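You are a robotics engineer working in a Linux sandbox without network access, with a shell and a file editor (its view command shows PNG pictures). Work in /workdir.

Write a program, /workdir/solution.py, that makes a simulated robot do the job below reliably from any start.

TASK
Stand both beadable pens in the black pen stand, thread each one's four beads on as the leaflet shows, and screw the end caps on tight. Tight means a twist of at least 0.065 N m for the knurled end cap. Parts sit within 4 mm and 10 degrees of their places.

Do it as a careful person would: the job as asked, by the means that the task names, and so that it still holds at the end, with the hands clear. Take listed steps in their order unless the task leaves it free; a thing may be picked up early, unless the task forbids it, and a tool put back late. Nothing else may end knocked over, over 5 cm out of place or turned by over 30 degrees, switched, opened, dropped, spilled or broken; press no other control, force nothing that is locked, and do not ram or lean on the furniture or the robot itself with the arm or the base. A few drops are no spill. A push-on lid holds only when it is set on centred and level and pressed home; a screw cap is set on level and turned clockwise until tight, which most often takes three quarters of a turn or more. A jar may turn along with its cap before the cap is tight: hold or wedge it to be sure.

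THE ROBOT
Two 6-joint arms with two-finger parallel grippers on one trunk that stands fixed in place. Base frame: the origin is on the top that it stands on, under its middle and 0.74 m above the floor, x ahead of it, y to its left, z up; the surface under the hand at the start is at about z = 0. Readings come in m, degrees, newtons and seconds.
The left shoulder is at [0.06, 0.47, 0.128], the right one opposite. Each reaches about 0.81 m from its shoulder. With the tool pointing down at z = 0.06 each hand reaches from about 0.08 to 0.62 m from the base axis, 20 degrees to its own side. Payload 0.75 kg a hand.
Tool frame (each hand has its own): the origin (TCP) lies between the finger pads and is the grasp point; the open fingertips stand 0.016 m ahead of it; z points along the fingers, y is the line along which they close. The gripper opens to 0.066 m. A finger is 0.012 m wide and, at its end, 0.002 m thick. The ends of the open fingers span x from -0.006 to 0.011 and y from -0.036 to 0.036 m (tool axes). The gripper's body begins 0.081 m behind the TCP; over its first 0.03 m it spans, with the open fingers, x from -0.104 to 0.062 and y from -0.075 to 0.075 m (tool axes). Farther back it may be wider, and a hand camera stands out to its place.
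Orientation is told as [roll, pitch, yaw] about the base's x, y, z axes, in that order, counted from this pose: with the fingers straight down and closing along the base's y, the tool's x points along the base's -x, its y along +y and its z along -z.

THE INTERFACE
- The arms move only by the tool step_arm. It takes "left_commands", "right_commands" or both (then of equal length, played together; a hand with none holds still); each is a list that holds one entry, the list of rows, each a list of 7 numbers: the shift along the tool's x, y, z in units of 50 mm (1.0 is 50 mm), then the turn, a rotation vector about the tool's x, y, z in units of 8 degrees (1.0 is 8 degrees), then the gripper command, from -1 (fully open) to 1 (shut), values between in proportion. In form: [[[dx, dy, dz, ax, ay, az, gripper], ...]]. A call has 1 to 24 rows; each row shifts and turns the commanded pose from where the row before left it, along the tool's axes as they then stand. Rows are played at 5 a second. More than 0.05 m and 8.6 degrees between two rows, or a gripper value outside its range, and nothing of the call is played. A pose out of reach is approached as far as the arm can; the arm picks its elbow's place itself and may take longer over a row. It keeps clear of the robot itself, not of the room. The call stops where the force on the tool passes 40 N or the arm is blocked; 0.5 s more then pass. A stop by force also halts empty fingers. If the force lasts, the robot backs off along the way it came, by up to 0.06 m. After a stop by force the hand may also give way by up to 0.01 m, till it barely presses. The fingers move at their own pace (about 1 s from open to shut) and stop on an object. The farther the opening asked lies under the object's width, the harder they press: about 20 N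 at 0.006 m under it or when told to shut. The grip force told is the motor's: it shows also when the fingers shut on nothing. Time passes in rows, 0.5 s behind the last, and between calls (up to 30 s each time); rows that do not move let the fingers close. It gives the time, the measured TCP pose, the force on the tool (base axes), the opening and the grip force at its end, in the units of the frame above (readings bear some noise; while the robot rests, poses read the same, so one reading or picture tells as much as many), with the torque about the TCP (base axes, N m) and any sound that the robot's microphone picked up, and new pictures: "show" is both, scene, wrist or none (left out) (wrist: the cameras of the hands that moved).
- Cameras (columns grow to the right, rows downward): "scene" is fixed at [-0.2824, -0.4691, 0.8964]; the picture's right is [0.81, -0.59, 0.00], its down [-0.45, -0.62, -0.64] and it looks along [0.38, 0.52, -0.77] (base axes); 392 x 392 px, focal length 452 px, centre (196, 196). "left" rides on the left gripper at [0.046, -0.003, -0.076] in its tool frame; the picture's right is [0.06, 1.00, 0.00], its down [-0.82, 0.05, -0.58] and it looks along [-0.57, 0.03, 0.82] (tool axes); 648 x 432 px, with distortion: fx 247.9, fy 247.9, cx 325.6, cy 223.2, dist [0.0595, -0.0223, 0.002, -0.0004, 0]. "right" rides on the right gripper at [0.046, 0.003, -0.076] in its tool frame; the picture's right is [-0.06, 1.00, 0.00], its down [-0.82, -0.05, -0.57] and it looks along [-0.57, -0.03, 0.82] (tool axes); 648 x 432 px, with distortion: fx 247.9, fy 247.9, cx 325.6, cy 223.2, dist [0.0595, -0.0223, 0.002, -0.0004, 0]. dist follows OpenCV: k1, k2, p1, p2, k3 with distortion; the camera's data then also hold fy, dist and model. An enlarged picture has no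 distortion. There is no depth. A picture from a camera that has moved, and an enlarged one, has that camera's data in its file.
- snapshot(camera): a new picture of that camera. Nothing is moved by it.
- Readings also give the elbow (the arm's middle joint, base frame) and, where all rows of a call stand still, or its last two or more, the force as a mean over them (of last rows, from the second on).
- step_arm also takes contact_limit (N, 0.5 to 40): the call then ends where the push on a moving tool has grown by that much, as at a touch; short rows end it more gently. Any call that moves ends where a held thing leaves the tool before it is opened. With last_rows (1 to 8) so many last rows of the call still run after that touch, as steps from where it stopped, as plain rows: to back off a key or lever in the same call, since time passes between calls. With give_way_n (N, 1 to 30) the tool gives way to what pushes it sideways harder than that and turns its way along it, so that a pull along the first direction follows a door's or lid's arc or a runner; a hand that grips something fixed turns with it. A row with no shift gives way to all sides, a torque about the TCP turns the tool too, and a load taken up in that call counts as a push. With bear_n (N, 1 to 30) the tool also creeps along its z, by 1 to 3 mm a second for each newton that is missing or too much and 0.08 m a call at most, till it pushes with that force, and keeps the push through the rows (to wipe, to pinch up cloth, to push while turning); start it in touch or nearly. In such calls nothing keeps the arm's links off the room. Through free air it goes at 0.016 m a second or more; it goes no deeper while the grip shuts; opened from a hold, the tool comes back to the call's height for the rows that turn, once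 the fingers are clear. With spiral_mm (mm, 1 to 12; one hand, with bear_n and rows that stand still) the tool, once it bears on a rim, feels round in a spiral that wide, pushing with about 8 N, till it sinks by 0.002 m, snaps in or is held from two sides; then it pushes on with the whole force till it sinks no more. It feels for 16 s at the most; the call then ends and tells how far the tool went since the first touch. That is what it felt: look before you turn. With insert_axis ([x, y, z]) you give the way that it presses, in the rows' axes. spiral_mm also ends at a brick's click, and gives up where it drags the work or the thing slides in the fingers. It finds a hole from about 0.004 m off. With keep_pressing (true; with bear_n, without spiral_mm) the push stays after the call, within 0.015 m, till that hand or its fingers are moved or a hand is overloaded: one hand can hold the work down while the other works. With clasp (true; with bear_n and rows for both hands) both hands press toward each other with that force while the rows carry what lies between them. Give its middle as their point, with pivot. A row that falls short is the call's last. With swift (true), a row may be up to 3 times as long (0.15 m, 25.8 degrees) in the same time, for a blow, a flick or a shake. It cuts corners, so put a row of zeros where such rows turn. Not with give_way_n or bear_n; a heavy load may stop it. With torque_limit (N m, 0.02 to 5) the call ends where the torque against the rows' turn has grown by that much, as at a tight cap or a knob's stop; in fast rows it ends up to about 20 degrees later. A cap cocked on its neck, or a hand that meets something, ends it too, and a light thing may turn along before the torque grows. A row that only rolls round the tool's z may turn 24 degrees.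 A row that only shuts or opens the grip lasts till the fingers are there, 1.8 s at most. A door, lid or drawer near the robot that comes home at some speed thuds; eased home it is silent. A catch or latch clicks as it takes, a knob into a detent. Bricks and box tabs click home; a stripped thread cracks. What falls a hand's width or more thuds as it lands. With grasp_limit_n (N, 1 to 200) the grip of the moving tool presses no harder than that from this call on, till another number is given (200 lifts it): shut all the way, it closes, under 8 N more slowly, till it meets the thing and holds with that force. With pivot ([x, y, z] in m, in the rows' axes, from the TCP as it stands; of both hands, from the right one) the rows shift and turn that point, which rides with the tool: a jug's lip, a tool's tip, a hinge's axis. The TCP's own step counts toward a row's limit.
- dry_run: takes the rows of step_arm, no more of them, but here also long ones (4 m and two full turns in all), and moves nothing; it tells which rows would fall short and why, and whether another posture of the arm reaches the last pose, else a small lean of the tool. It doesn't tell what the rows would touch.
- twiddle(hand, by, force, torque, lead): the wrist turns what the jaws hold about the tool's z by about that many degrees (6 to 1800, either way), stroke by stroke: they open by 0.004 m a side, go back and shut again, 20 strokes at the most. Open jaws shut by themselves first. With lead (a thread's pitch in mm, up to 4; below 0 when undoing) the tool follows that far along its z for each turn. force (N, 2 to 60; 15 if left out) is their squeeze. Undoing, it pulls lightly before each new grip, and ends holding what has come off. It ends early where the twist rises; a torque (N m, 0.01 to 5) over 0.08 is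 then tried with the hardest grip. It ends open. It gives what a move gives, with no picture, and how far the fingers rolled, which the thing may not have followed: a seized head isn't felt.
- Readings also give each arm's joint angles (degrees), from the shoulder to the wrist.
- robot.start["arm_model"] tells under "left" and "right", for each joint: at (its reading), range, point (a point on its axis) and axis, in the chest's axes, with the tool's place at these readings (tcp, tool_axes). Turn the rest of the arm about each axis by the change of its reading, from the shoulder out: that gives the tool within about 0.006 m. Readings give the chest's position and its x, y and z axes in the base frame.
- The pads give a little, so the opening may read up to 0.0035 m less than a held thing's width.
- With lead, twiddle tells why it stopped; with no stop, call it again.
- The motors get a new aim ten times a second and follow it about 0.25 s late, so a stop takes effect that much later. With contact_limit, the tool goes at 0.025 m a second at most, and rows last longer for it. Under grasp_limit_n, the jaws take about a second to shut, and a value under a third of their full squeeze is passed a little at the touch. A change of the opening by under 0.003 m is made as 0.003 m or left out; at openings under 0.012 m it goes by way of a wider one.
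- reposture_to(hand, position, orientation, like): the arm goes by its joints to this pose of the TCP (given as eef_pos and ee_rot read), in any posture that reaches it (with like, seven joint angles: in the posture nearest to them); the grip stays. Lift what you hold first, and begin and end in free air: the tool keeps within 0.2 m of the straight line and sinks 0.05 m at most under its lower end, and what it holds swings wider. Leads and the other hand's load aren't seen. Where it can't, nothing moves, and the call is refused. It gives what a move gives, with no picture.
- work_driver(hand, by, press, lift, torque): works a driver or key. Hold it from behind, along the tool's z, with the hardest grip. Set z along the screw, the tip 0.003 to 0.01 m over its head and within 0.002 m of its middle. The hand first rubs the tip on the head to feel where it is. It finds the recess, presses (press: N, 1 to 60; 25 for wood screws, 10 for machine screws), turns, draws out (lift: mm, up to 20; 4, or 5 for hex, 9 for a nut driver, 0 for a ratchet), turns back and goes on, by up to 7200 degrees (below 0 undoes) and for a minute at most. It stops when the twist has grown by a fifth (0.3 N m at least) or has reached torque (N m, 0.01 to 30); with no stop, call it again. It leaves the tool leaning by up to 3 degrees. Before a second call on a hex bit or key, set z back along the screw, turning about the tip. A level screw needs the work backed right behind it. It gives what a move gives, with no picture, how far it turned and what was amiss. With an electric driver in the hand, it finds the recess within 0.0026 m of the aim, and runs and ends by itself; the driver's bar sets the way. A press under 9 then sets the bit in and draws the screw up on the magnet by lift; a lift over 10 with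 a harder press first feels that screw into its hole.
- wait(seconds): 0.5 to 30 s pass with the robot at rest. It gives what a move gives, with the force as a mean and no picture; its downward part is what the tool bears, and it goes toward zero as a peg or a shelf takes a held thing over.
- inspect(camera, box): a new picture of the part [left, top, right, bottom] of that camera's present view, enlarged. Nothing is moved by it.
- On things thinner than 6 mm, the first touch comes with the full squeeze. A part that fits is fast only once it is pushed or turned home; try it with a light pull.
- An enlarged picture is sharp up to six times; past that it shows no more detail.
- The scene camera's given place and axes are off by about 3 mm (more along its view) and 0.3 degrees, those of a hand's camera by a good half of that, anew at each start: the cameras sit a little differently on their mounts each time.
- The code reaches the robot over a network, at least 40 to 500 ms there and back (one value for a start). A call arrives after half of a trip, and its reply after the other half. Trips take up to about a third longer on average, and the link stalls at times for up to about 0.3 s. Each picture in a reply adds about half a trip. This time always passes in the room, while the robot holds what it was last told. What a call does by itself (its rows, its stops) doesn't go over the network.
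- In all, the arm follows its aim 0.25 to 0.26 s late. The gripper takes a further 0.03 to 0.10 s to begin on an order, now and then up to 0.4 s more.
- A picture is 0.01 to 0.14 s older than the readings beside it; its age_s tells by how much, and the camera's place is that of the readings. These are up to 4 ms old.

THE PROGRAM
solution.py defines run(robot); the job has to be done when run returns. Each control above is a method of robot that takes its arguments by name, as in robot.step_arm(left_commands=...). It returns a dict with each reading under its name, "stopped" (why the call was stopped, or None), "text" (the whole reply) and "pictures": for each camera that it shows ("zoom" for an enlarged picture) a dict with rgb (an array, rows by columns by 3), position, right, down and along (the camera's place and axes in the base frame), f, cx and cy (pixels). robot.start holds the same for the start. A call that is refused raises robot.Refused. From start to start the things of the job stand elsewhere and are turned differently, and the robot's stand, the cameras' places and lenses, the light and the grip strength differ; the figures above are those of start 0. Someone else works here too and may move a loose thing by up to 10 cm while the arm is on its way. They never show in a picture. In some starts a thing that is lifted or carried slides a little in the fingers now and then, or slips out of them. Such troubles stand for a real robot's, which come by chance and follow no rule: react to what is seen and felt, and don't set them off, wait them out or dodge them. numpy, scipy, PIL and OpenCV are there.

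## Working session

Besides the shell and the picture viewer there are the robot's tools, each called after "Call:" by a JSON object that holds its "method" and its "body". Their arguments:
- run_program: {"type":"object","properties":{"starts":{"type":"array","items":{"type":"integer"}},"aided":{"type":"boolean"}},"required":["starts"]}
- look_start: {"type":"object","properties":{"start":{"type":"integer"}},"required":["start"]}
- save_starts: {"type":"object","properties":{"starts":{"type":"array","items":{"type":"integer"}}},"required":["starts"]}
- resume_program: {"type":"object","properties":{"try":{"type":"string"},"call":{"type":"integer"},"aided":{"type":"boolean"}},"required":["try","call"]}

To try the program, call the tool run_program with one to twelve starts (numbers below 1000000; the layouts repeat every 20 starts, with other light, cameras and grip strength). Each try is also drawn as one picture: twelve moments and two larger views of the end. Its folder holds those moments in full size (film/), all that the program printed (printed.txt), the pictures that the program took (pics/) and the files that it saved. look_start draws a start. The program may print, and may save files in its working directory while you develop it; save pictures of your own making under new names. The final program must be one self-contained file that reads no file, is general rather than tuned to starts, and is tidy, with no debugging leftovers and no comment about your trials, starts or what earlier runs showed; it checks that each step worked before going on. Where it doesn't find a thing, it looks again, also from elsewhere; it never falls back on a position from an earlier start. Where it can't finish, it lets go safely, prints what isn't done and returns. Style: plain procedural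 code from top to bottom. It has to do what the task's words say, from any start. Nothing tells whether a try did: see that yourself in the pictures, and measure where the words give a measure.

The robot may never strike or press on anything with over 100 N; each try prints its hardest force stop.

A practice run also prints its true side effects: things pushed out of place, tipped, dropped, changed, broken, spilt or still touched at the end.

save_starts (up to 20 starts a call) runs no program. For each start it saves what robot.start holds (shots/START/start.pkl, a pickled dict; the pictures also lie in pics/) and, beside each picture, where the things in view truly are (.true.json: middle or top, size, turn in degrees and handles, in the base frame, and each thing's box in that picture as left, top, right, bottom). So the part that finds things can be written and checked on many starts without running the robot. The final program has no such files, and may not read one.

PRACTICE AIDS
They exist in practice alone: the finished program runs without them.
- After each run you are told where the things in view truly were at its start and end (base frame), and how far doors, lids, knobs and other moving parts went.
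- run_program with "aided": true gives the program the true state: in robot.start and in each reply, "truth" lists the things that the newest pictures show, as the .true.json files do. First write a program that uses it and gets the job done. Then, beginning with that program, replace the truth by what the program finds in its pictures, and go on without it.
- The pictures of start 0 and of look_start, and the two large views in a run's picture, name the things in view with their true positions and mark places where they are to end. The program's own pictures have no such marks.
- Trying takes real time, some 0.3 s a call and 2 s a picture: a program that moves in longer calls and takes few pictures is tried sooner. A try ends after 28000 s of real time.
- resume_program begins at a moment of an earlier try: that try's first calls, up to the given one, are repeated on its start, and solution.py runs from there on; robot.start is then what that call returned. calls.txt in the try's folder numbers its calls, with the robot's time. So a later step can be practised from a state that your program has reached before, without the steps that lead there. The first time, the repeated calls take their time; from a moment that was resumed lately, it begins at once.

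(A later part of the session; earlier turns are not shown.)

```bash
cd /workdir/dev; cat src/10_core.py src/20_vision.py
```

```text
import cv2
import numpy as np
from scipy.spatial.transform import Rotation

rad, deg = np.radians, np.degrees
X, Y, Z = np.eye(3)
MM = 0.001

# Geometry. A pose is a pair (position, rotation matrix).

DOWN = np.diag([-1.0, 1.0, -1.0])


def norm(v):
    return np.sqrt(np.square(v).sum(-1))


def unit(v):
    return v / (norm(v)[..., None] + 1e-12)


def turn(vector):
    return cv2.Rodrigues(np.asarray(vector, float))[0]


def turn_of(R):
    return Rotation.from_matrix(R).as_rotvec()


def turn_between(a, b):
    """The least turn that takes direction a to direction b."""
    pivot = np.cross(a, b)
    angle = np.arctan2(norm(pivot), a @ b)
    return turn(unit(pivot if norm(pivot) > 1e-6 else np.cross(a, np.eye(3)[np.abs(a).argmin()])) * angle)


def angle_between(a, b):
    return deg(np.arccos(np.clip(a @ b, -1, 1)))


def compose(a, b):
    return a[0] + a[1] @ b[0], a[1] @ b[1]


def inverse(pose):
    return -pose[1].T @ pose[0], pose[1].T


def shifted(pose, shift):
    return pose[0] + shift, pose[1]


def changed(pose, change):
    return pose[0] + change[:3], turn(change[3:]) @ pose[1]


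def change_between(a, b):
    return np.r_[b[0] - a[0], turn_of(b[1] @ a[1].T)]


def spread(pose, points):
    return pose[0] + points @ pose[1].T


def level_pose(x, y, z, yaw):
    return np.array([x, y, z]), turn(Z * yaw)


def tool_turn(yaw, pitch):
    """The tool's rotation; with both angles at 0 degrees the fingers point down."""
    return turn(Z * rad(yaw)) @ turn(Y * rad(pitch)) @ DOWN


# Arms. Joint angles are the read ones: waist, shoulder, elbow, forearm roll, wrist pitch, wrist roll.

JOINTS = [0, 1, 3, 4, 5, 6]
FLANGE = np.array([[0.0, 0, 1], [0, 1, 0], [-1, 0, 0]])
CRANK = np.arctan(0.2)
SAG = rad([0, 2.15, 2.15, 5.8, 2.7, 0])  # per metre of the hand's lever about the joint
FRICTION = rad([0.25, 0.1, 0.1, 0.04, 0.02, 0.3])
FULL_OPENING = 66 * MM


def new_arm(robot, name):
    """An arm as it is drawn; the calibration later moves its base and sets its offsets."""
    model = robot.start["arm_model"][name]
    points = np.array(model["point"])
    side = -np.sign(model["axis"][0][2])
    signs = np.array([-side, 1, 1, -side, 1, -side])
    drawn = {"base": (points[1] + robot.start["chest position"], np.eye(3)), "offset": np.zeros(6),
             "lengths": norm(np.diff([*points[1::2], model["tcp"]], axis=0))}
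    arm = {**drawn, "drawn": drawn, "name": name, "side": side, "lead": np.zeros((2, 6)), "grip": -1.0, "load": None,
           "parked": False, "errors": np.zeros(15), "greys": [], "shift": 0.05 * np.eye(3, 4),
           "first_camera": camera_of(robot.start["pictures"][name]),
           "limits": np.sort(rad(model["range"])[JOINTS] * signs[:, None])}
    take_readings(arm, robot.start)
    drawn["camera"] = compose(inverse(pose_at(drawn, arm["q"])), arm["first_camera"])
    arm.update(camera=drawn["camera"], mount=drawn["camera"], aim=arm["q"])
    return arm


def links(arm, q):
    """The tool's pose, and for each joint a point on its axis and that axis."""
    (shoulder, base), (upper, lower, hand), q = arm["base"], arm["lengths"], q + arm["offset"]
    waist = base @ turn(Z * q[0])
    elbow = shoulder + waist @ turn(Y * (q[1] + CRANK)) @ Z * upper
    fore = waist @ turn(Y * (q[1] + q[2] - np.pi / 2))
    wrist = elbow + fore[:, 0] * lower
    rolled = fore @ turn(X * q[3])
    R = rolled @ turn(Y * q[4]) @ turn(X * q[5]) @ FLANGE
    axes = np.array([base[:, 2], waist[:, 1], waist[:, 1], fore[:, 0], rolled[:, 1], R[:, 2]])
    pivots = np.array([shoulder, shoulder, elbow, wrist, wrist, wrist])
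    return (wrist + R[:, 2] * hand, R), pivots, axes


def pose_at(arm, q):
    return links(arm, q)[0]


def tool_pose(arm):
    return pose_at(arm, arm["q"])


def joints_for(arm, pose):
    """Joint angles for a pose of the tool; out of reach the elbow comes out straight."""
    p, R = compose(inverse(arm["base"]), pose)
    a, b, hand = arm["lengths"]
    reach = p - R[:, 2] * hand
    d = norm(reach)
    inner = np.arccos(np.clip([(a * a + d * d - b * b) / (2 * a * d), (a * a + b * b - d * d) / (2 * a * b)], -1, 1))
    waist = np.arctan2(reach[1], reach[0])
    shoulder = np.arctan2(norm(reach[:2]), reach[2]) - inner[0] - CRANK
    elbow = np.pi - inner[1] + CRANK
    M = (turn(Z * waist) @ turn(Y * (shoulder + elbow - np.pi / 2))).T @ R @ FLANGE.T
    wrist = np.arctan2(M[1, 0], -M[2, 0]), np.arccos(np.clip(M[0, 0], -1, 1)), np.arctan2(M[0, 1], M[0, 2])
    return np.array([waist, shoulder, elbow, *wrist]) - arm["offset"]


def take_readings(arm, reply):
    name = arm["name"]
    R = Rotation.from_euler("xyz", reply[name + "_ee_rot"], degrees=True).as_matrix() @ DOWN
    arm["q"] = joints_for(arm["drawn"], (np.array(reply[name + "_eef_pos"]), R))
    arm["width"], arm["reply"] = reply[name + "_grip_width"], reply


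def fix_aim(robot, arm):
    """Rows count from the commanded pose, which no reading tells and which a stop changes. This sets it anew, to
    what keeps the arm where it is."""
    name, aim = arm["name"], aim_for(arm, arm["q"], 0)
    p, R = pose_at(arm["drawn"], aim)
    angles = Rotation.from_matrix(R @ DOWN).as_euler("xyz", degrees=True)
    try:
        reply = robot.reposture_to(hand=name, position=p.tolist(), orientation=angles.tolist(),
                                   like=arm["reply"][name + "_joint angles"])
    except robot.Refused:
        note("refused", name)
        return
    take_readings(arm, reply)
    arm["aim"] = aim


def play(robot, arm, aims, **options):
    """Sends the aims as rows; gives why they were stopped, or None."""
    poses = [pose_at(arm["drawn"], q) for q in [arm["aim"], *aims]]
    moves = [compose(inverse(a), b) for a, b in zip(poses, poses[1:])]
    rows = [[*map(float, p / 0.05), *map(float, deg(turn_of(R)) / 8), arm["grip"]] for p, R in moves]
    arm["aim"] = aims[-1]
    for first in range(0, len(rows), 24):
        reply = robot.step_arm(**{arm["name"] + "_commands": [rows[first:first + 24]]}, **options)
        take_readings(arm, reply)
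        if reply["stopped"] or "out of reach" in reply["text"]:
            arm["aim"] = arm["q"]
            fix_aim(robot, arm)
            return reply["stopped"] or "out of reach"
    return None


def steps_between(arm, a, b, stride):
    """Even steps from joint angles a to b, each short enough for one row."""
    count = 1
    while True:
        path = np.linspace(a, b, count + 1)
        poses = [pose_at(arm, q) for q in path]
        changes = np.array([change_between(u, v) for u, v in zip(poses, poses[1:])])
        excess = max(norm(changes[:, :3]).max() / stride, norm(changes[:, 3:]).max() / rad(8))
        if excess <= 1:
            return list(path[1:])
        count = max(count + 1, int(count * excess))


def aim_for(arm, q, way):
    """The aim that brings the joints, each turning its way, to rest at q. It leads by gravity's and friction's toll."""
    (_, R), pivots, axes = links(arm, q)
    sag = SAG * np.cross(axes, pivots[5] + 0.1 * R[:, 2] - pivots)[:, 2]
    return q + sag + arm["lead"][0] + way * (FRICTION + 0.55 * np.abs(sag) + arm["lead"][1])


def drive(robot, arm, stations, stride=0.035):
    """Moves through joint angles and learns from what the joints fell short; gives why it was stopped, or None."""
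    aims = [arm["aim"]]
    for before, q in zip([arm["q"], *stations], stations):
        way = np.sign(q - before) * (np.abs(q - before) > rad(0.05))
        aims += steps_between(arm, aims[-1], aim_for(arm, q, way), stride)
    stopped = play(robot, arm, aims[1:])
    if not stopped and -8 < push_on(arm) < 4:
        short = np.clip(q - arm["q"], -rad(0.5), rad(0.5)) * np.abs(way)
        arm["lead"] = np.clip(arm["lead"] + 0.14 * np.array([short, short * way]), -rad(0.6), rad(0.6))
    return stopped


def push_on(arm):
    """The upward force on the tool."""
    return arm["reply"][arm["name"] + "_force"][2]


def line_between(arm, start, goal):
    change = change_between(start, goal)
    count = int(norm(change[:3]) / 0.025) + 1
    return [joints_for(arm, changed(start, change * (k + 1) / count)) for k in range(count)]


def slide(robot, arm, goal, stride=0.02):
    """Moves the tool to a pose along a straight line."""
    return drive(robot, arm, line_between(arm, tool_pose(arm), goal), stride)


def trim(robot, arm, point, target, within, within_height, tries=10):
    """Brings a point of the tool onto a target near by. Each joint that turns adds its own error, so only the wrist
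    turns and, for the height, the shoulder or the elbow. Gives what is left when it is there or held up."""
    for attempt in range(tries + 1):
        (p, R), pivots, axes = links(arm, arm["q"])
        error = target - (p + R @ point)
        level = bool(abs(error[2]) < within_height)
        note("trim", error, push_on(arm))
        if attempt == tries or (level and norm(error[:2]) < within) or (attempt and push_on(arm) > 5.5):
            return error
        sweeps, options = np.cross(axes, p + R @ point - pivots), []
        for used in [[1, 3, 4], [2, 3, 4]] + [[3, 4]] * level:
            turns = np.zeros(6)
            turns[used] = np.linalg.lstsq(sweeps[used].T, error, rcond=None)[0]
            options.append((norm(turns @ axes) + 5 * norm((turns @ sweeps - error)[:2]) + 0.01 * len(used), turns))
        turns = min(options, key=lambda option: option[0])[1]
        if drive(robot, arm, [arm["q"] + turns / max(1, np.abs(turns).max() / rad(4))], 0.008):
            return target - spread(tool_pose(arm), point)


def set_opening(robot, arm, opening, **options):
    arm["grip"] = float(1 - 2 * opening / FULL_OPENING)
    return play(robot, arm, [arm["aim"]], **options)


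# Shapes, given in mm. A shape is a list of convex solids along its own z axis. Each has corners, which give its
# outline, and faces, whose borders show as edges from the side that sees them run anticlockwise.

def ring(radius, height, sides):
    angles = (np.arange(sides) + 0.5) * 2 * np.pi / sides
    return np.c_[radius * np.cos(angles), radius * np.sin(angles), np.full(sides, height)] * MM


def solid(corners, faces=()):
    normals = [np.cross(face[1] - face[0], face[2] - face[1]) for face in faces]
    borders = [[a, b, normal] for face, normal in zip(faces, normals) for a, b in zip(face, np.roll(face, -1, 0))]
    return {"corners": np.vstack(corners), "borders": np.reshape(borders, (-1, 3, 3))}


def facets(rings):
    return [np.array([low[k - 1], low[k], high[k], high[k - 1]])
            for low, high in zip(rings, rings[1:]) for k in range(len(low))]


def lathe(profile, top=(), bottom=(), sides=32):
    """A turned solid from (radius, height) pairs, with circles of the given radii on its ends."""
    rings = [ring(r, h, sides) for r, h in profile]
    ends = [ring(r, profile[-1][1], sides) for r in top] + [ring(r, profile[0][1], sides)[::-1] for r in bottom]
    return solid(rings, ends + (facets(rings) if sides < 12 else []))


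def rectangle(length, width, height, x=0, y=0):
    return (np.array([[1, 1, 0], [-1, 1, 0], [-1, -1, 0], [1, -1, 0]]) * [length, width, 0] / 2 + [x, y, height]) * MM


def both_sides(finger, opening):
    return [(finger + Y * opening / 2) * [1, side, 1] for side in (-1, 1)]


def lifted(part, height):
    return {"corners": part["corners"] + Z * height, "borders": part["borders"] + np.outer([1, 1, 0], Z * height)}


MAT = [solid([rectangle(175.2, 155.2, 5), rectangle(175.2, 155.2, 6)])]
FACETED = [(5.45, -7), (9, -2.95), (9, 2.95), (5.45, 7)]
SHAPES = {
    "round": [lathe([(9 * np.cos(a), 9 * np.sin(a)) for a in np.linspace(-1.095, 1.095, 13)],
                    (4.5, 3.45), (4.5, 3.45))],
    "faceted": [lathe(FACETED, (3.4,), (3.4,), 8)],
    "spacer": [lathe([(6.5, -4), (7.5, -2.9), (7.5, 2.9), (6.5, 4)], (6.5, 3.45), (6.5, 3.45))],
    "cap": [lathe([(6.5, -7), (7, -6.4), (7, 6.4), (6.5, 7)], (6.5,), (6.5,))],
    "pen": [lathe([(9, 0), (9.5, 0.5), (9.5, 2.5), (9, 3)], (9,), (9,)), lathe([(6, 3), (6, 32.5), (5.5, 33)], (5.7,)),
            lathe([(2, 33), (2, 95), (1, 96)])],
}
KNURLS = np.stack([ring(7, -5.5, 14), ring(7, 5.5, 14), ring(1, 0, 14)], 1)
KNURLED = [{**SHAPES["cap"][0], "borders": np.vstack([SHAPES["cap"][0]["borders"], KNURLS])}]
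PEN_FOOT = [lathe([(1, -40), (1, -34)]), lathe([(1.5, -34), (7.6, -26.5), (7.6, 0)], sides=4)]
STAND = [solid([rectangle(56, 140, 0), rectangle(56, 140, 48)],
               [rectangle(56, 140, 48), rectangle(11.4, 11.4, 48, 0, 40), rectangle(11.4, 11.4, 48, 0, -40)])]
LEAFLET = [solid([rectangle(0, 420, 0), rectangle(0, 420, 265, 96.5)])]
FINGERTIP = np.array([[x, y, 16] for x in (8, -2) for y in (0, 1.5)] +
                     [[x, y, -14] for x in (15.5, -10.5) for y in (1.4, 7.7)]) * MM
FINGER = np.array([[8, 0, 16], [8, 1.5, 16], [-2, 0, 16], [-2, 1.5, 16], [30, 23, -54], [31, 4, -60],
                   [-26, 4, -69], [-26, 23, -60], [25, 25, -80], [-21, 4, -80]]) * MM


# Pictures. A view is one undistorted picture with the place of its camera.

def camera_of(picture):
    axes = np.stack([picture["right"], picture["down"], picture["along"]], 1)
    return np.array(picture["position"]), Rotation.from_matrix(axes).as_matrix()


def placed(view):
    """Sets the view's camera by its arm's present calibration, and marks what the fingers hide."""
    view["tool"] = pose_at(view["arm"], view["q"])
    view["camera"] = compose(view["tool"], view["arm"]["camera"])
    view["hidden"] = np.zeros(view["rgb"].shape[:2], np.uint8)
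    for finger in both_sides(FINGER, view["width"]):
        blot(view, view["hidden"], spread(view["tool"], finger), 0.6 * MM)
    return view


def view_of(arm, picture):
    """The view of a new picture, whose place also tells where the arm has crept to since its last readings. That place
    is off by a shift that is fixed in base axes, which shows against the readings as the hand turns."""
    drawn, (p, R) = arm["drawn"], camera_of(picture)
    lever = np.eye(3) - R @ arm["first_camera"][1].T
    arm["shift"] = arm["shift"] + lever.T @ np.c_[lever, p - spread(pose_at(drawn, arm["q"]), drawn["camera"][0])]
    p = p - lever @ np.linalg.solve(arm["shift"][:, :3], arm["shift"][:, 3])
    arm["q"] = joints_for(drawn, compose((p, R), inverse(drawn["camera"])))
    return placed({"arm": arm, "q": arm["q"], "width": arm["width"], "rgb": picture["rgb"], "f": picture["f"],
                   "centre": np.array([picture["cx"], picture["cy"]]) - 0.5})


def look(robot, arm, points=None, margin=0.0):
    """A new view from the hand's camera, enlarged to show the points and a margin round them."""
    lens = robot.start["pictures"][arm["name"]]
    size = np.array(lens["rgb"].shape[1::-1])
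    corner, box = np.zeros(2), size
    if points is not None:
        p, R = compose(tool_pose(arm), arm["camera"])
        ahead = (np.atleast_2d(points) - p) @ R
        depths = np.maximum(ahead[:, 2:], 0.02)
        pixels = lens["f"] * ahead[:, :2] / depths + [lens["cx"], lens["cy"]]
        border = lens["f"] * margin * norm(ahead)[:, None] / depths ** 2
        low, high = np.clip((pixels - border).min(0), 0, size), np.clip((pixels + border).max(0), 0, size)
        box = size * np.clip(((high - low) / size).max(), 1 / 6, 1)
        corner = np.clip((low + high - box) / 2, 0, size - box)
    reply = robot.inspect(camera=arm["name"], box=[int(v) for v in (*corner, *(corner + box))])
    return view_of(arm, reply["pictures"]["zoom"])


def past_load(view):
    """The view with what the hand holds marked as hiding."""
    load, hidden = view["arm"]["load"], view["hidden"].copy()
    for part in shape_of(load) if load else []:
        blot(view, hidden, spread(compose(view["tool"], load["in_hand"]), part["corners"]), 1.5 * MM)
    return {**view, "hidden": hidden}


def project(view, points):
    ahead = (points - view["camera"][0]) @ view["camera"][1]
    return view["f"] * ahead[..., :2] / np.maximum(ahead[..., 2:], 5 * MM) + view["centre"]


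def pixels_per_metre(view, point):
    return view["f"] / norm(point - view["camera"][0])


def blot(view, mask, points, margin):
    """Marks where a convex solid, grown by the margin, shows in the picture."""
    outline = cv2.convexHull(np.round(project(view, points)).astype(np.int32))
    cv2.fillConvexPoly(mask, outline, 1)
    cv2.polylines(mask, [outline], True, 1, 1 + min(int(2 * margin * pixels_per_metre(view, points.mean(0))), 300))


def sample(image, pixels):
    pixels = pixels.astype(np.float32)
    return cv2.remap(image, pixels[..., 0], pixels[..., 1], cv2.INTER_LINEAR, borderMode=cv2.BORDER_REPLICATE)


def in_sight(view, pixels):
    hidden = view["hidden"]
    size = np.array(hidden.shape[::-1])
    column, row = np.moveaxis(np.clip(pixels, 0, size - 1).astype(int), -1, 0)
    return ((pixels > 3) & (pixels < size - 4)).all(-1) & (hidden[row, column] == 0)


def along_lines(view, starts, ends, step):
    """Points at even steps in the picture along straight lines, with their pixels and the normals there."""
    ways = project(view, ends) - project(view, starts)
    run = np.r_[0, np.cumsum(np.minimum(norm(ways), 100 * step))]
    marks = np.arange(0.3 * step, run[-1], step)
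    line = np.searchsorted(run, marks) - 1
    points = starts[line] + (ends - starts)[line] * ((marks - run[line]) / np.diff(run)[line])[:, None]
    return points, project(view, points), unit(ways[line, ::-1]) * [1, -1]


def edges_of(view, shape, pose, step):
    """Where the shape's edges should show: points, their pixels and the normals there."""
    eye = (view["camera"][0] - pose[0]) @ pose[1]
    found, nearer = [], []
    for part in sorted(shape, key=lambda part: abs(part["corners"][:, 2].mean() - eye[2])):
        corners, borders = spread(pose, part["corners"]), part["borders"]
        pixels = project(view, corners).astype(np.float32)
        order = cv2.convexHull(pixels, returnPoints=False)[:, 0]
        borders = borders[((eye - borders[:, 0]) * borders[:, 2]).sum(1) > 0]
        outer = along_lines(view, corners[order], corners[np.roll(order, 1)], step)
        inner = along_lines(view, spread(pose, borders[:, 0]), spread(pose, borders[:, 1]), step)
        for edges, keep in ((outer, np.ones(len(outer[0]), bool)), (inner, inside_by(inner[1], pixels[order]) > 1)):
            for outline in nearer:
                keep &= inside_by(edges[1], outline) < -1
            found.append([values[keep] for values in edges])
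        nearer.append(pixels[order])
    return [np.vstack(values) for values in zip(*found)]


def inside_by(pixels, outline):
    """How many pixels deep each point lies inside a convex outline."""
    inward = unit(np.roll(outline, -1, 0) - outline)[:, ::-1] * [-1, 1]
    return (pixels @ inward.T - (outline * inward).sum(1)).min(1)


def nearest_edges(image, pixels, normals, reach, grain):
    """For each point, how far along its normal the likeliest edge lies, and how strong that is."""
    places = np.linspace(-reach - grain, reach + grain, 2 * int(np.clip(2 * reach / grain, 4, 40)) + 5)
    line = pixels[:, None] + normals[:, None] * places[:, None]
    across, aside = normals[:, None] * grain, normals[:, None, ::-1] * [1, -1] * grain
    slope = sum(sample(image, line + across + k * aside) - sample(image, line - across + k * aside)
                for k in (-1.5, 0, 1.5))
    drift = sample(image, line + aside) - sample(image, line - aside)
    strength = norm(slope) / 3
    inner = strength[:, 1:-1]
    peaks = (inner >= strength[:, :-2]) & (inner > strength[:, 2:]) & (norm(drift)[:, 1:-1] < inner)
    best = (peaks * np.sqrt(inner) * np.exp(-0.7 * (places[1:-1] / reach) ** 2)).argmax(1)
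    before, top, after = (strength[np.arange(len(best)), best + k] for k in range(3))
    between = 0.5 * (before - after) / np.minimum(before - 2 * top + after, -1e-6)
    return places[best + 1] + np.clip(between, -1, 1) * (places[1] - places[0]), top * peaks.any(1)


def fit(views, shape, guess, doubt, reach):
    """Lays a shape onto the edges in the views. Doubt (m and rad, in base axes) tells how far the guess may be
    off; edges are sought within the reach. Gives the pose, the share of edges found and the information matrix."""
    pose, prior = guess, np.diag(1 / np.square(doubt))
    images = [cv2.GaussianBlur(view["rgb"].astype(np.float32), (0, 0), 0.8) for view in views]
    for shrink in (1, 0.8, 0.6, 0.45, 0.3, 0.2, 0.12, 0.08):
        rows, misses, strengths, widths = [], [], [], []
        for view, image in zip(views, images):
            scale = pixels_per_metre(view, pose[0])
            points, pixels, normals = edges_of(view, shape, pose, 6)
            seen = in_sight(view, pixels)
            points, pixels, normals = points[seen], pixels[seen], normals[seen]
            if len(points) < 8:
                continue
            width = max(reach * scale * shrink, 2.0)
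            miss, strength = nearest_edges(image, pixels, normals, width, max(1.0, width / 12))
            p, R = view["camera"]
            pull = np.c_[normals * view["f"], -((pixels - view["centre"]) * normals).sum(1)] @ R.T
            pull /= ((points - p) @ R[:, 2])[:, None]
            rows.append(np.c_[pull, np.cross(points - pose[0], pull)])
            misses.append(miss)
            strengths.append(strength)
            widths.append(np.full(len(miss), width))
        if not rows:
            return guess, 0.0, prior
        rows, misses, strengths, widths = (np.concatenate(part) for part in (rows, misses, strengths, widths))
        trust = np.clip(strengths / 10 - 0.3, 0, 1) / (0.5 * widths) ** 2
        step = np.zeros(6)
        for _ in range(5):
            weights = trust / (1 + ((misses - rows @ step) / (0.35 * widths)) ** 2) ** 2
            information = rows.T @ (rows * weights[:, None])
            drawing = rows.T @ (weights * misses) - prior @ change_between(guess, pose)
            step = np.linalg.solve(information + prior, drawing)
        pose = changed(pose, step)
    return pose, np.mean((np.abs(misses - rows @ step) < 1.2) & (strengths > 5)), information + prior


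# The table seen from above

def table_grid(centre, size, cell, height):
    x, y = (centre[k] + np.arange(-size[k] / 2, size[k] / 2, cell) for k in (0, 1))
    return np.stack([*np.meshgrid(x, y), np.full((len(y), len(x)), height)], -1)


def woodiness(view):
    """1 where the picture shows bare wood, 0 where it shows something grey, black or white."""
    warmth = cv2.GaussianBlur(view["rgb"][..., 0].astype(np.float32) - view["rgb"][..., 2], (0, 0), 1)
    return np.clip(warmth / (0.5 * np.percentile(warmth[view["hidden"] == 0], 85) + 1e-6) - 0.4, 0, 1)


def find_rectangle(views, size, height, centre, extent, yaws, open_side=False):
    """The level rectangle of that size that stands out best from the wood round it, and by how much (0 to 1).
    With open_side, its side toward +x is not looked for."""
    cell, band = 2 * MM, 8 * MM
    grid = table_grid(centre, np.add(extent, norm(np.array(size)) + 2 * band), cell, height)
    wood = np.full(grid.shape[:2], -1, np.float32)
    for view in views:
        pixels = project(view, grid)
        wood = np.maximum(wood, np.where(in_sight(view, pixels), sample(woodiness(view), pixels), -1))
    wood = np.where(wood < 0, 0, wood - 0.5).astype(np.float32)
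    half = int((norm(np.array(size)) / 2 + band) / cell)
    patch = table_grid([0, 0], [(2 * half + 0.5) * cell] * 2, cell, 0)
    patch -= patch[half, half]
    best = 0.0, None
    for yaw in yaws:
        local = (patch @ turn(Z * yaw))[..., :2]
        beyond = (np.abs(local) - np.array(size) / 2).max(-1)
        template = np.sign(beyond) * (np.abs(beyond) < band) * ((local[..., 0] < 0) | (not open_side))
        scores = cv2.matchTemplate(wood, template.astype(np.float32), cv2.TM_CCORR) * 2 / np.abs(template).sum()
        _, score, _, (column, row) = cv2.minMaxLoc(scores)
        if score > best[0]:
            best = score, level_pose(*grid[row + half, column + half, :2], 0, yaw)
    return best[1], best[0]


# Small parts seen from near by

PATCH_SCALE, PATCH_HALF, PATCH_PLAY = 3000, 48, 11
AXES = np.array([[np.sin(tilt) * np.cos(way), np.sin(tilt) * np.sin(way), np.cos(tilt)]
                 for tilt in rad(np.arange(0, 91, 6))
                 for way in np.linspace(0, 2 * np.pi, int(60 * np.sin(tilt)) + 1, endpoint=False)])


def edge_ways(image, grain):
    """The way of the edges at each pixel, as a complex number of twice their normal's angle; short where weak."""
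    down, right = np.gradient(20 * np.sqrt(image + 10), axis=(0, 1))
    energy = cv2.GaussianBlur((down ** 2 + right ** 2).mean(-1), (0, 0), 1.2)
    return ((right + 1j * down) ** 2).mean(-1) / (energy + grain)


def patch_of(view, point):
    """The view turned to look straight at the point, at a fixed scale, with the ways of its edges."""
    p, R = view["camera"]
    patch = {"camera": (p, turn_between(R[:, 2], unit(point - p)) @ R), "f": PATCH_SCALE * norm(point - p),
             "centre": PATCH_HALF}
    steps = (np.arange(2 * PATCH_HALF + 1) - PATCH_HALF) / PATCH_SCALE
    pixels = project(view, point + np.stack(np.meshgrid(steps, steps), -1) @ patch["camera"][1][:, :2].T)
    blur = max(0.5, 0.5 * pixels_per_metre(view, point) / PATCH_SCALE)
    patch["rgb"] = sample(cv2.GaussianBlur(view["rgb"].astype(np.float32), (0, 0), blur), pixels)
    patch["seen"] = in_sight(view, pixels)
    ways = edge_ways(patch["rgb"], 4) * patch["seen"]
    patch["ways"] = np.stack([cv2.GaussianBlur(np.float32(part), (0, 0), 0.6) for part in (ways.real, ways.imag)])
    return patch


def seek(views, shape, guesses, reach, doubt):
    """The best fit of a shape near some guesses, each shifted by up to the reach (mm along x, y and z), with the
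    share of its edges that was found."""
    shifts = np.stack(np.meshgrid(*[np.arange(-r, r + 1) * MM for r in reach]), -1).reshape(-1, 3)
    scores = np.zeros((len(guesses), len(shifts))) - 0.3 * norm(shifts) / MM
    for view in views:
        scale = pixels_per_metre(view, guesses[0][0]) * MM
        ways = edge_ways(cv2.GaussianBlur(view["rgb"].astype(np.float32), (0, 0), 0.2 * scale), 36 / scale ** 2)
        ways = (ways * (view["hidden"] == 0)).astype(np.complex64)[..., None].view(np.float32)
        ways = cv2.GaussianBlur(ways, (0, 0), 0.4 * scale)
        for row, guess in zip(scores, guesses):
            points, pixels, normals = edges_of(view, shape, guess, 1.5 * scale)
            moves = project(view, guess[0] + shifts) - project(view, guess[0])
            nearness = norm(guess[0] - view["camera"][0]) / norm(points - view["camera"][0])
            wanted = ((normals @ [1, 1j]) ** 2 * in_sight(view, pixels))[:, None].view(float)
            row += np.einsum("ijk,jk", sample(ways, pixels + moves[:, None] * nearness[:, None]), wanted)
    fits = []
    for k in np.argsort(-scores.max(1))[:3]:
        rough = fit(views, shape, shifted(guesses[k], shifts[scores[k].argmax()]), doubt, 2.5 * MM)[0]
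        fits.append(fit(views, shape, rough, doubt, 1.2 * MM)[:2])
    return max(fits, key=lambda option: option[1])


def match_shape(patch, form, axes, firm=np.zeros(3)):
    """For each axis, how well the form's edges match the patch, and the pose in which they do. Along the firm
    direction it is known to be in the patch's middle."""
    p, R = patch["camera"]
    middle, side = p + R[:, 2] * patch["f"] / PATCH_SCALE, 2 * PATCH_PLAY + 1
    shape = KNURLED if form == "cap" else SHAPES[form]
    windows = np.lib.stride_tricks.sliding_window_view(patch["ways"], (side, side), (1, 2))
    windows = np.moveaxis(windows, 0, 2).reshape(*windows.shape[1:3], 2, -1)
    slants = np.round(deg(np.arccos(np.clip(axes @ R[:, 2], -1, 1))) / 4) * 4
    ways = np.arctan2(axes @ R[:, 1], axes @ R[:, 0])
    shifts = (np.indices((side, side)).reshape(2, -1).T[:, ::-1] - PATCH_PLAY) @ R[:, :2].T / PATCH_SCALE
    astray = 10 * np.maximum(np.abs(shifts @ firm) / MM - 1.2, 0)
    scores, poses = np.full(len(axes), -np.inf), [None] * len(axes)
    for slant in np.unique(slants):
        for spin in (0, 11, 22.5, 34) if form == "faceted" else (0,):
            turned = turn(Y * rad(slant)) @ turn(Z * rad(spin))
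            _, pixels, normals = edges_of(patch, shape, (middle, R @ turned), 3)
            places, normals = (pixels - PATCH_HALF) @ [1, 1j], (normals @ [1, 1j]) ** 2
            for k in np.flatnonzero(slants == slant):
                at = places * np.exp(1j * ways[k]) + (PATCH_HALF - PATCH_PLAY + 0.5) * (1 + 1j)
                row, column = at.imag.astype(int), at.real.astype(int)
                wanted = (normals * np.exp(2j * ways[k])).astype(np.complex64).view(np.float32).reshape(-1, 2)
                match = np.einsum("ij,ijk", wanted, windows[row, column]) - astray
                down, right = divmod(match.argmax(), side)
                score = match.max() - 0.15 * patch["seen"][row + down, column + right].sum()
                if score > scores[k]:
                    scores[k], poses[k] = score, (middle + shifts[match.argmax()], R @ turn(Z * ways[k]) @ turned)
    return scores, poses
```

```bash
cd /workdir/dev; cat src/30_plan.py src/40_calibrate.py
```

```text
# Keeping clear. The arm is a set of balls, and all else a set of rounded boxes.

HAND_BODY = np.array([[x, y, -100, 29] for x in (-8, 6) for y in range(-57, 58, 19)] +
                     [[50, 0, -83, 22], [-42, 0, -120, 29], [-80, 0, -127, 40], [0, 0, -145, 48],
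                      [0, 0, -195, 50]]) * MM
PART_BALLS = np.array([[0, 0, 0, 9]]) * MM
PEN_BALLS = np.array([[0, 0, z, 9.5 if z == 0 else 6] for z in range(-36, 97, 6)]) * MM
PINS = [(-60, -52), (-60, 0), (-60, 52), (-10, -26), (-10, 26)]
LEAFLET_LEAN = rad(20)
TABLE = level_pose(0, 0, 0, 0)


def hand_balls(opening):
    back = np.array([1, 3, 6, 10, 16, 24, 34, 46, 61, 78]) * MM
    r = np.minimum(1.5 * MM + 0.22 * back, 20 * MM) / 2
    across = (-2 * MM - 0.28 * back + r, 3 * MM - 0.02 * back, 8 * MM + 0.26 * back - r)
    fingers = [np.c_[x, side * (opening / 2 + 0.05 * back + r), 16 * MM - back, r + 0.04 * back]
               for x in across for side in (-1, 1)]
    return np.vstack([*fingers, HAND_BODY])


def moved_balls(pose, balls):
    return np.c_[spread(pose, balls[:, :3]), balls[:, 3]]


def laden_balls(arm):
    balls, load = hand_balls(arm["width"]), arm["load"]
    if not load:
        return balls
    return np.vstack([balls, moved_balls(load["in_hand"], PEN_BALLS if load["form"] == "pen" else PART_BALLS)])


def box_on(pose, middle, size, rounding=0.0):
    return spread(pose, np.multiply(middle, MM)), pose[1], np.multiply(size, MM / 2), rounding * MM


def workplace(world):
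    return np.mean([board[0] for board in world["boards"].values()], 0)


def floors(world):
    """The boxes that loose things can lie on."""
    boxes = [box_on(TABLE, [0, 0, -500], [4000, 4000, 1000])]
    boxes += [box_on(board, [0, 0, 0], [180, 160, 12]) for board in world["boards"].values()]
    boxes += [box_on(board, [58, 0, 25], [33, 33, 50]) for board in world["boards"].values()]
    return boxes + ([box_on(world["stand"], [0, 0, 24], [56, 140, 48])] if world["stand"] else [])


def fixtures(world):
    """The scene camera's mast, the arms' feet and the leaflet, or the room that the leaflet may take."""
    boxes = [box_on(TABLE, [0, 0, 10], [0, 0, 40], 58),
             box_on((X * 0.02, turn(Y * rad(-18))), [0, 0, 300], [0, 0, 600], 34)]
    for arm in world["arms"]:
        x, y, _ = arm["drawn"]["base"][0]
        boxes += [box_on(level_pose(x, y, 0, yaw), [0, 0, 6], [194, 76, 12]) for yaw in rad([0, 45, 90, 135])]
        boxes += [box_on(level_pose(x, y, 0, 0), [0, 0, 45], [76, 76, 90], 18)]
    if not world["leaflet"]:
        return boxes + [box_on(TABLE, [480, 0, 140], [500, 800, 280])]
    face = compose(world["leaflet"], (np.zeros(3), turn(Y * LEAFLET_LEAN)))
    return boxes + [box_on(face, [0, 0, 142], [0, 430, 284], 6),
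                    box_on(world["leaflet"], [150, 0, 135], [100, 430, 270])]


def boxes_of(thing):
    if thing["pose"] is None:
        return []
    if thing["form"] == "pen":
        return [box_on(thing["pose"], [0, 0, 50], [0, 0, 92], 9.5), box_on(thing["pose"], [0, 0, -17], [0, 0, 34], 6)]
    return [box_on(thing["pose"], [0, 0, 0], [0, 0, 0], 9)]


def pins(world):
    return [box_on(board, [x, y, 6], [0, 0, 11], 1.8) for board in world["boards"].values() for x, y in PINS]


def obstacles(world, without=None, arms=()):
    """All that the arms must not touch, the walls included, but for one thing; and the given arms as they stand."""
    boxes = floors(world) + fixtures(world) + pins(world)
    boxes += [(ball[:3], np.eye(3), np.zeros(3), ball[3])
              for arm in arms for ball in arm_balls(arm, arm["q"], hand_balls(arm["width"]))]
    boxes += [box_on(TABLE, [0, side * 1080, 0], [4000, 1000, 4000]) for side in (-1, 1)]
    boxes += [box_on(board, [940, 0, 0], [1000, 4000, 4000]) for board in world["boards"].values()]
    boxes += [box for thing in world["pens"] + world["parts"] if thing is not without for box in boxes_of(thing)]
    return stacked(boxes)


def stacked(boxes):
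    return [np.array(values) for values in zip(*boxes)]


def gaps(balls, boxes):
    """How far each ball is from each box."""
    middles, turns, halves, roundings = boxes
    beyond = np.abs((balls[:, :3] - middles[:, None]) @ turns) - halves[:, None]
    return (norm(np.maximum(beyond, 0)) + np.minimum(beyond.max(-1), 0) - roundings[:, None] - balls[:, 3]).T


def floor_under(world, points):
    height = np.zeros(np.shape(points)[:-1])
    for middle, R, half, _ in floors(world):
        height = np.maximum(height, (middle[2] + half[2]) * (np.abs((points - middle) @ R) < half)[..., :2].all(-1))
    return height


def arm_balls(arm, q, balls):
    """The hand's balls at these joint angles, followed by six for the forearm and the elbow."""
    pose, (_, shoulder, elbow, wrist, _, _), _ = links(arm, q)
    limbs = np.vstack([np.linspace(wrist, elbow, 6)[1:], [0.75 * elbow + 0.25 * shoulder]])
    return np.vstack([moved_balls(pose, balls), np.c_[limbs, np.full(6, 0.045)]])


def clearance(arm, q, balls, boxes):
    """The least gap between the arm at these joint angles and the boxes, or between its hand and its upper arm."""
    balls, shoulder = arm_balls(arm, q, balls), arm["base"][0]
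    hand, elbow = balls[:-6], balls[-2, :3]
    upper_arm = np.vstack([np.linspace(shoulder, elbow, 5), [shoulder - Z * 0.07]])
    from_itself = (norm(hand[:, :3] - upper_arm[:, None]) - hand[:, 3]).min() - 0.09
    return min(gaps(balls, boxes).min(), from_itself)


def strain(arm, q):
    """0 for an easy posture, growing toward the joints' limits, infinite at them."""
    low, high = arm["limits"].T.copy()
    low[2:5], high[3] = rad([22, -80, 22]), rad(80)
    low[0], high[0] = np.sort(rad([-55, 130]) * -arm["side"])
    room = deg(np.minimum(q - low, high - q))
    return np.inf if room.min() < 4 else float(np.square(np.maximum(1 - room / 25, 0)).sum())


def trouble(arm, poses, balls, boxes):
    """How awkward it is to go through poses that end near things; infinite where it can't be done. Brushing something
    is the last resort."""
    joints = [joints_for(arm, pose) for pose in poses]
    worst = max(strain(arm, q) for q in joints)
    if worst == np.inf or np.ptp(joints, axis=0).max() > 2:
        return np.inf
    room = np.array([clearance(arm, q, balls, boxes) for q in joints]) / MM
    brushing = 0 if room.min() > 0.7 else 8 - 3 * room.min() if room.min() > -2.5 else np.inf
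    return worst + 2 * max(1 - room[:-1].min() / 7, 0) ** 2 + brushing


def holding(point, target, R):
    """The tool's pose that has a point of the tool at the target."""
    return target - R @ point, R


# Getting about

def raised(arm, q, height, least_reach=0.2):
    """The posture with the tool lifted to a height, drawn in or put out as far as the reach asks."""
    p, R = pose_at(arm, q)
    if p[2] >= height:
        return q
    behind = arm["base"][0] + R[:, 2] * arm["lengths"][2]
    wrist = np.r_[p[:2], height] - behind
    flat = norm(wrist[:2])
    wrist[:2] *= np.clip(flat, least_reach, np.sqrt(max(0.585 ** 2 - wrist[2] ** 2, 0.04))) / flat
    lifted = joints_for(arm, (behind + wrist, R))
    lifted[5] = q[5] + (lifted[5] - q[5] + np.pi) % (2 * np.pi) - np.pi
    return np.clip(lifted, arm["limits"][:, 0] + rad(4), arm["limits"][:, 1] - rad(4))


def way_between(arm, start, end, advance):
    """The lowest plain way from one posture to another, or else one where two trees of random postures meet; or None.
    advance tells how far the arm gets from one posture toward another."""
    for height in (0, 0.05, 0.08, 0.12, 0.17, 0.22, 0.27, 0.33):
        for reach in (0.2, 0.28):
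            way = [start, raised(arm, start, height, reach), raised(arm, end, height, reach), end]
            if all(advance(a, b) is b for a, b in zip(way, way[1:])):
                return way
    low, high = np.sort([start, end], 0) + rad([[-20, -35, -25, -25, -25, -60], [20, 5, 25, 25, 25, 60]])
    trees, random = ([[start]], [[end]]), np.random.default_rng(0)
    for count in range(300):
        target = random.uniform(low, high)
        if strain(arm, target) == np.inf:
            continue
        for tree in trees[::1 if count % 2 else -1]:
            branch = min(tree, key=lambda branch: norm(branch[-1] - target))
            target = advance(branch[-1], target)
            tree.append(branch + [target])
        if trees[0][-1][-1] is trees[1][-1][-1]:
            way, rest = [start], trees[0][-1][1:] + trees[1][-1][-2::-1]
            while rest:
                k = next((k for k in range(len(rest) - 1, 0, -1) if advance(way[-1], rest[k]) is rest[k]), 0)
                way, rest = way + [rest[k]], rest[k + 1:]
            return way
    return None


def travel(robot, world, arm, goal):
    """Takes the tool to a pose by a way that keeps clear; gives why it was stopped, or None."""
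    start, end = arm["q"], joints_for(arm, goal)
    boxes = obstacles(world, arms=[other for other in world["arms"] if other is not arm and not other["parked"]])
    balls = laden_balls(arm)
    ends = [(q, clearance(arm, q, balls, boxes)) for q in (start, end)]

    def advance(a, b):
        for q in steps_between(arm, a, b, 0.012):
            wanted = min(0.02, *(gap + 0.06 * np.abs(q - at).max() for at, gap in ends))
            if clearance(arm, q, balls, boxes) + slack < wanted:
                return a
            a = q
        return b

    for slack in (3 * MM, 8 * MM, 14 * MM):
        way = way_between(arm, start, end, advance)
        note("way", slack, way)
        if way:
            break
    else:
        return "no clear way"
    for before, q in zip(way, way[1:]):
        if np.abs(q - before).max() > 1e-6:
            stopped = drive(robot, arm, [q], 0.025 if arm["load"] else 0.04)
            if stopped:
                return stopped
    return None


def park(robot, world, arm):
    if not arm["parked"]:
        arm["parked"] = not travel(robot, world, arm, (arm["base"][0] + [0.2, 0, 0.18], DOWN))


def employ(robot, world, arm):
    """Gets the other arm out of this one's way."""
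    for other in world["arms"]:
        if other is not arm:
            park(robot, world, other)
    arm["parked"] = False
    return arm


def nearer_arm(world, point):
    return min(world["arms"], key=lambda arm: norm(arm["base"][0] - point))


def go_and_face(robot, world, arm, point, distance, dislike):
    """Takes the hand's camera to where it sees a point just over the fingertips, from about that distance.
    dislike rates each direction from the point to the camera, with its joint angles. Tells whether it got there."""
    if not arm["load"] and arm["grip"] > -1:
        set_opening(robot, arm, FULL_OPENING)
    boxes, balls, options = obstacles(world), laden_balls(arm), []
    for farther in (1, 1.2):
        sighted = arm["camera"][0] + unit(Z - X * (0.22 if arm["load"] else 0.36)) * distance * farther
        for pitch in range(-30, 46, 15):
            for yaw in range(-180, 180, 20):
                pose = holding(sighted, point, tool_turn(yaw, pitch))
                q, way = joints_for(arm, pose), unit(spread(pose, arm["camera"][0]) - point)
                options.append((dislike(way, q) + strain(arm, q) + farther + 0.15 * norm(q - arm["q"]), pose, q, way))
    tries = 0
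    for cost, pose, q, way in sorted(options, key=lambda option: option[0]):
        sightline = np.c_[point + np.outer(np.arange(0.03, 0.15, 0.01), way), np.full(12, 7 * MM)]
        if cost < np.inf and tries < 3 and clearance(arm, q, balls, boxes) > 0.015 and gaps(sightline, boxes).min() > 0:
            tries += 1
            if not travel(robot, world, arm, pose):
                return True
    return False


# Calibration. The fingertips tell how each camera sits on its hand, and the boards' mats how far each arm's
# readings are off.

MAT_SIZE = 0.176, 0.156
# How far off these may be: the six joints' readings, the base's place and turn, the camera's turn about the TCP.
ARM_DOUBT = np.r_[rad([0.8, 0.5, 0.8, 2.5, 2.5, 3]), np.array([7, 3, 3]) * MM, rad([0.5, 0.5, 0.001]),
                  rad([0.25, 0.25, 0.001])]


def sight_fingers(arm, views):
    """Sets the camera's place on the hand so that the fingertips show where they are; tells whether they did."""
    hand = np.zeros(3), np.eye(3)
    shape = [solid([tip]) for tip in both_sides(FINGERTIP, arm["width"])]
    views = [{**view, "camera": arm["drawn"]["camera"], "hidden": 0 * view["hidden"]} for view in views]
    pose, share, _ = fit(views, shape, hand, [3 * MM] * 3 + [0.002] * 3, 6 * MM)
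    if share > 0.45:
        arm["camera"] = arm["mount"] = compose(inverse(pose), arm["drawn"]["camera"])
    return share > 0.45


def sight_mat(world, view, name, centre, extent):
    """Finds a board's mat in a view and keeps the sighting for the calibration."""
    guess, score = find_rectangle([view], MAT_SIZE, 6 * MM, centre, extent, rad(np.arange(-30, 31, 3)))
    if score < 0.25:
        return
    pose, share, information = fit([view], MAT, guess, [0.03] * 3 + [0.1] * 3, 12 * MM)
    if share > 0.7 and in_sight(view, project(view, spread(pose, MAT[0]["corners"]))).sum() >= 6:
        errors = np.linalg.inv(information) + np.diag(np.r_[[0.6 * MM] * 3, [0.003] * 3] ** 2)
        world["sightings"].append({"view": view, "board": name, "pose": compose(inverse(view["camera"]), pose),
                                   "weight": np.linalg.cholesky(np.linalg.inv(errors)).T})
        world["boards"].setdefault(name, guess)
        mat = project(view, spread(pose, table_grid([0, 0], (0.14, 0.12), 5 * MM, 6 * MM)))
        view["arm"]["greys"].append(np.median(sample(view["rgb"], mat)[in_sight(view, mat)], 0))
        solve_calibration(world)


def follow_board(world, view, point, extent=0.0):
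    """Sets the pose of the board by a point anew, if the view shows it about where it was or within an extent of that.
    Gives where the view shows the mat's spot under the point, or None."""
    name, board = min(world["boards"].items(), key=lambda item: norm(item[1][0] - point))
    guess, score = board, 1
    if extent:
        guess, score = find_rectangle([view], MAT_SIZE, 6 * MM, board[0], (extent, extent), rad(np.arange(-30, 31, 3)))
    pose, share, _ = fit([view], MAT, guess if score > 0.35 else board, [4 * MM] * 3 + [0.02] * 3, 8 * MM)
    note("board", name, board, pose, share, score)
    if share < 0.6:
        return None
    world["boards"][name] = level_pose(*pose[0][:2], 0, turn_of(pose[1])[2])
    return spread(pose, spread(inverse(board), point * [1, 1, 0]))


def solve_calibration(world):
    """Sets the arms' errors and the boards' places so that all sightings agree."""
    arms, boards, doubt = world["arms"], world["boards"], np.tile(ARM_DOUBT, 2)
    for _ in range(4):
        errors = np.concatenate([arm["errors"] for arm in arms])
        rows, misses = [np.eye(30, 30 + 3 * len(boards)) / doubt[:, None]], [errors / doubt]
        for sighting in world["sightings"]:
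            arm, name = sighting["view"]["arm"], sighting["board"]
            tool, pivots, axes = links(arm, sighting["view"]["q"])
            seen = compose(compose(tool, arm["camera"]), sighting["pose"])
            axes = np.vstack([axes, np.eye(3), tool[1].T])
            sweeps = np.cross(axes, seen[0] - np.vstack([pivots, [pivots[0]] * 3, [tool[0]] * 3]))
            row, first = np.zeros((6, rows[0].shape[1])), 15 * (arm is arms[1])
            row[:, first:first + 15] = np.insert(np.c_[sweeps, axes], 6, np.eye(3, 6), 0).T
            row[[0, 1, 5], 30 + 3 * list(boards).index(name) + np.arange(3)] = -1
            miss = sighting["weight"] @ change_between(boards[name], seen)
            trust = (1 + miss @ miss / 16) ** -0.25
            rows.append(trust * sighting["weight"] @ row)
            misses.append(trust * miss)
        step = -np.linalg.lstsq(np.vstack(rows), np.concatenate(misses), rcond=1e-12)[0]
        for arm, values in zip(arms, (errors + step[:30]).reshape(2, 15)):
            arm.update(errors=values, offset=values[:6], base=changed(arm["drawn"]["base"], values[6:12]),
                       camera=compose((np.zeros(3), turn(values[12:])), arm["mount"]))
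        for name, (x, y, yaw) in zip(list(boards), step[30:].reshape(-1, 3)):
            boards[name] = changed(boards[name], np.array([x, y, 0, 0, 0, yaw]))


def find_leaflet(world, views):
    centre, yaws = workplace(world) + X * 0.25, rad(np.arange(-30, 31, 2))
    guess, score = find_rectangle(views, (0.06, 0.42), 0, centre, (0.36, 0.3), yaws, open_side=True)
    if score > 0.12:
        guess = shifted(guess, guess[1] @ X * -0.03)
        world["leaflet"] = fit(views, LEAFLET, guess, [0.01, 0.02, MM, 0.003, 0.003, 0.05], 12 * MM)[0]


def view_board(robot, world, arm, name, distance):
    """Sights a board from a posture unlike those that this arm has sighted from."""
    taken = [sighting["view"]["q"] for sighting in world["sightings"] if sighting["view"]["arm"] is arm] + [arm["q"]]
    board = world["boards"][name]

    def dislike(way, q):
        return -norm((taken - q) * [2, 1.5, 1.5, 1.5, 1.5, 0.5]).min()

    if go_and_face(robot, world, arm, board[0], distance, dislike):
        view = look(robot, arm, board[0], 0.16)
        sight_mat(world, view, name, board[0], (0.12, 0.12))
        return [view]
    return []


def calibrate(robot, world):
    """Finds the boards and the leaflet and sets both arms right; gives the views taken, or None if it failed."""
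    views = []
    for arm in world["arms"]:
        employ(robot, world, arm)
        for x, y in ((0.2, 0.19), (0.12, 0.12), (0.28, 0.26), (0.12, 0.26), (0.28, 0.12)):
            centre = np.array([x, y * arm["side"], 0])
            if go_and_face(robot, world, arm, centre, 0.44, lambda way, q: -4 * way[2]):
                fingers = sight_fingers(arm, [look(robot, arm, spread(tool_pose(arm), Z * 0.012), 0.028)])
                views.append(look(robot, arm))
                if fingers:
                    sight_mat(world, views[-1], arm["name"], centre, (0.36, 0.34))
            if arm["name"] in world["boards"]:
                break
        else:
            return None
    find_leaflet(world, views)
    for arm, other in (world["arms"][::-1], world["arms"]):
        employ(robot, world, arm)
        for name, distance in [(arm["name"], 0.4)] * 2 + [(other["name"], 0.4)] * 2 + [(arm["name"], 0.3)] * 3:
            views += view_board(robot, world, arm, name, distance)
    views = [placed(view) for view in views]
    find_leaflet(world, views)
    counts = [sum(sighting["view"]["arm"] is arm for sighting in world["sightings"]) for arm in world["arms"]]
    return views if world["leaflet"] and min(counts) >= 4 else None
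```

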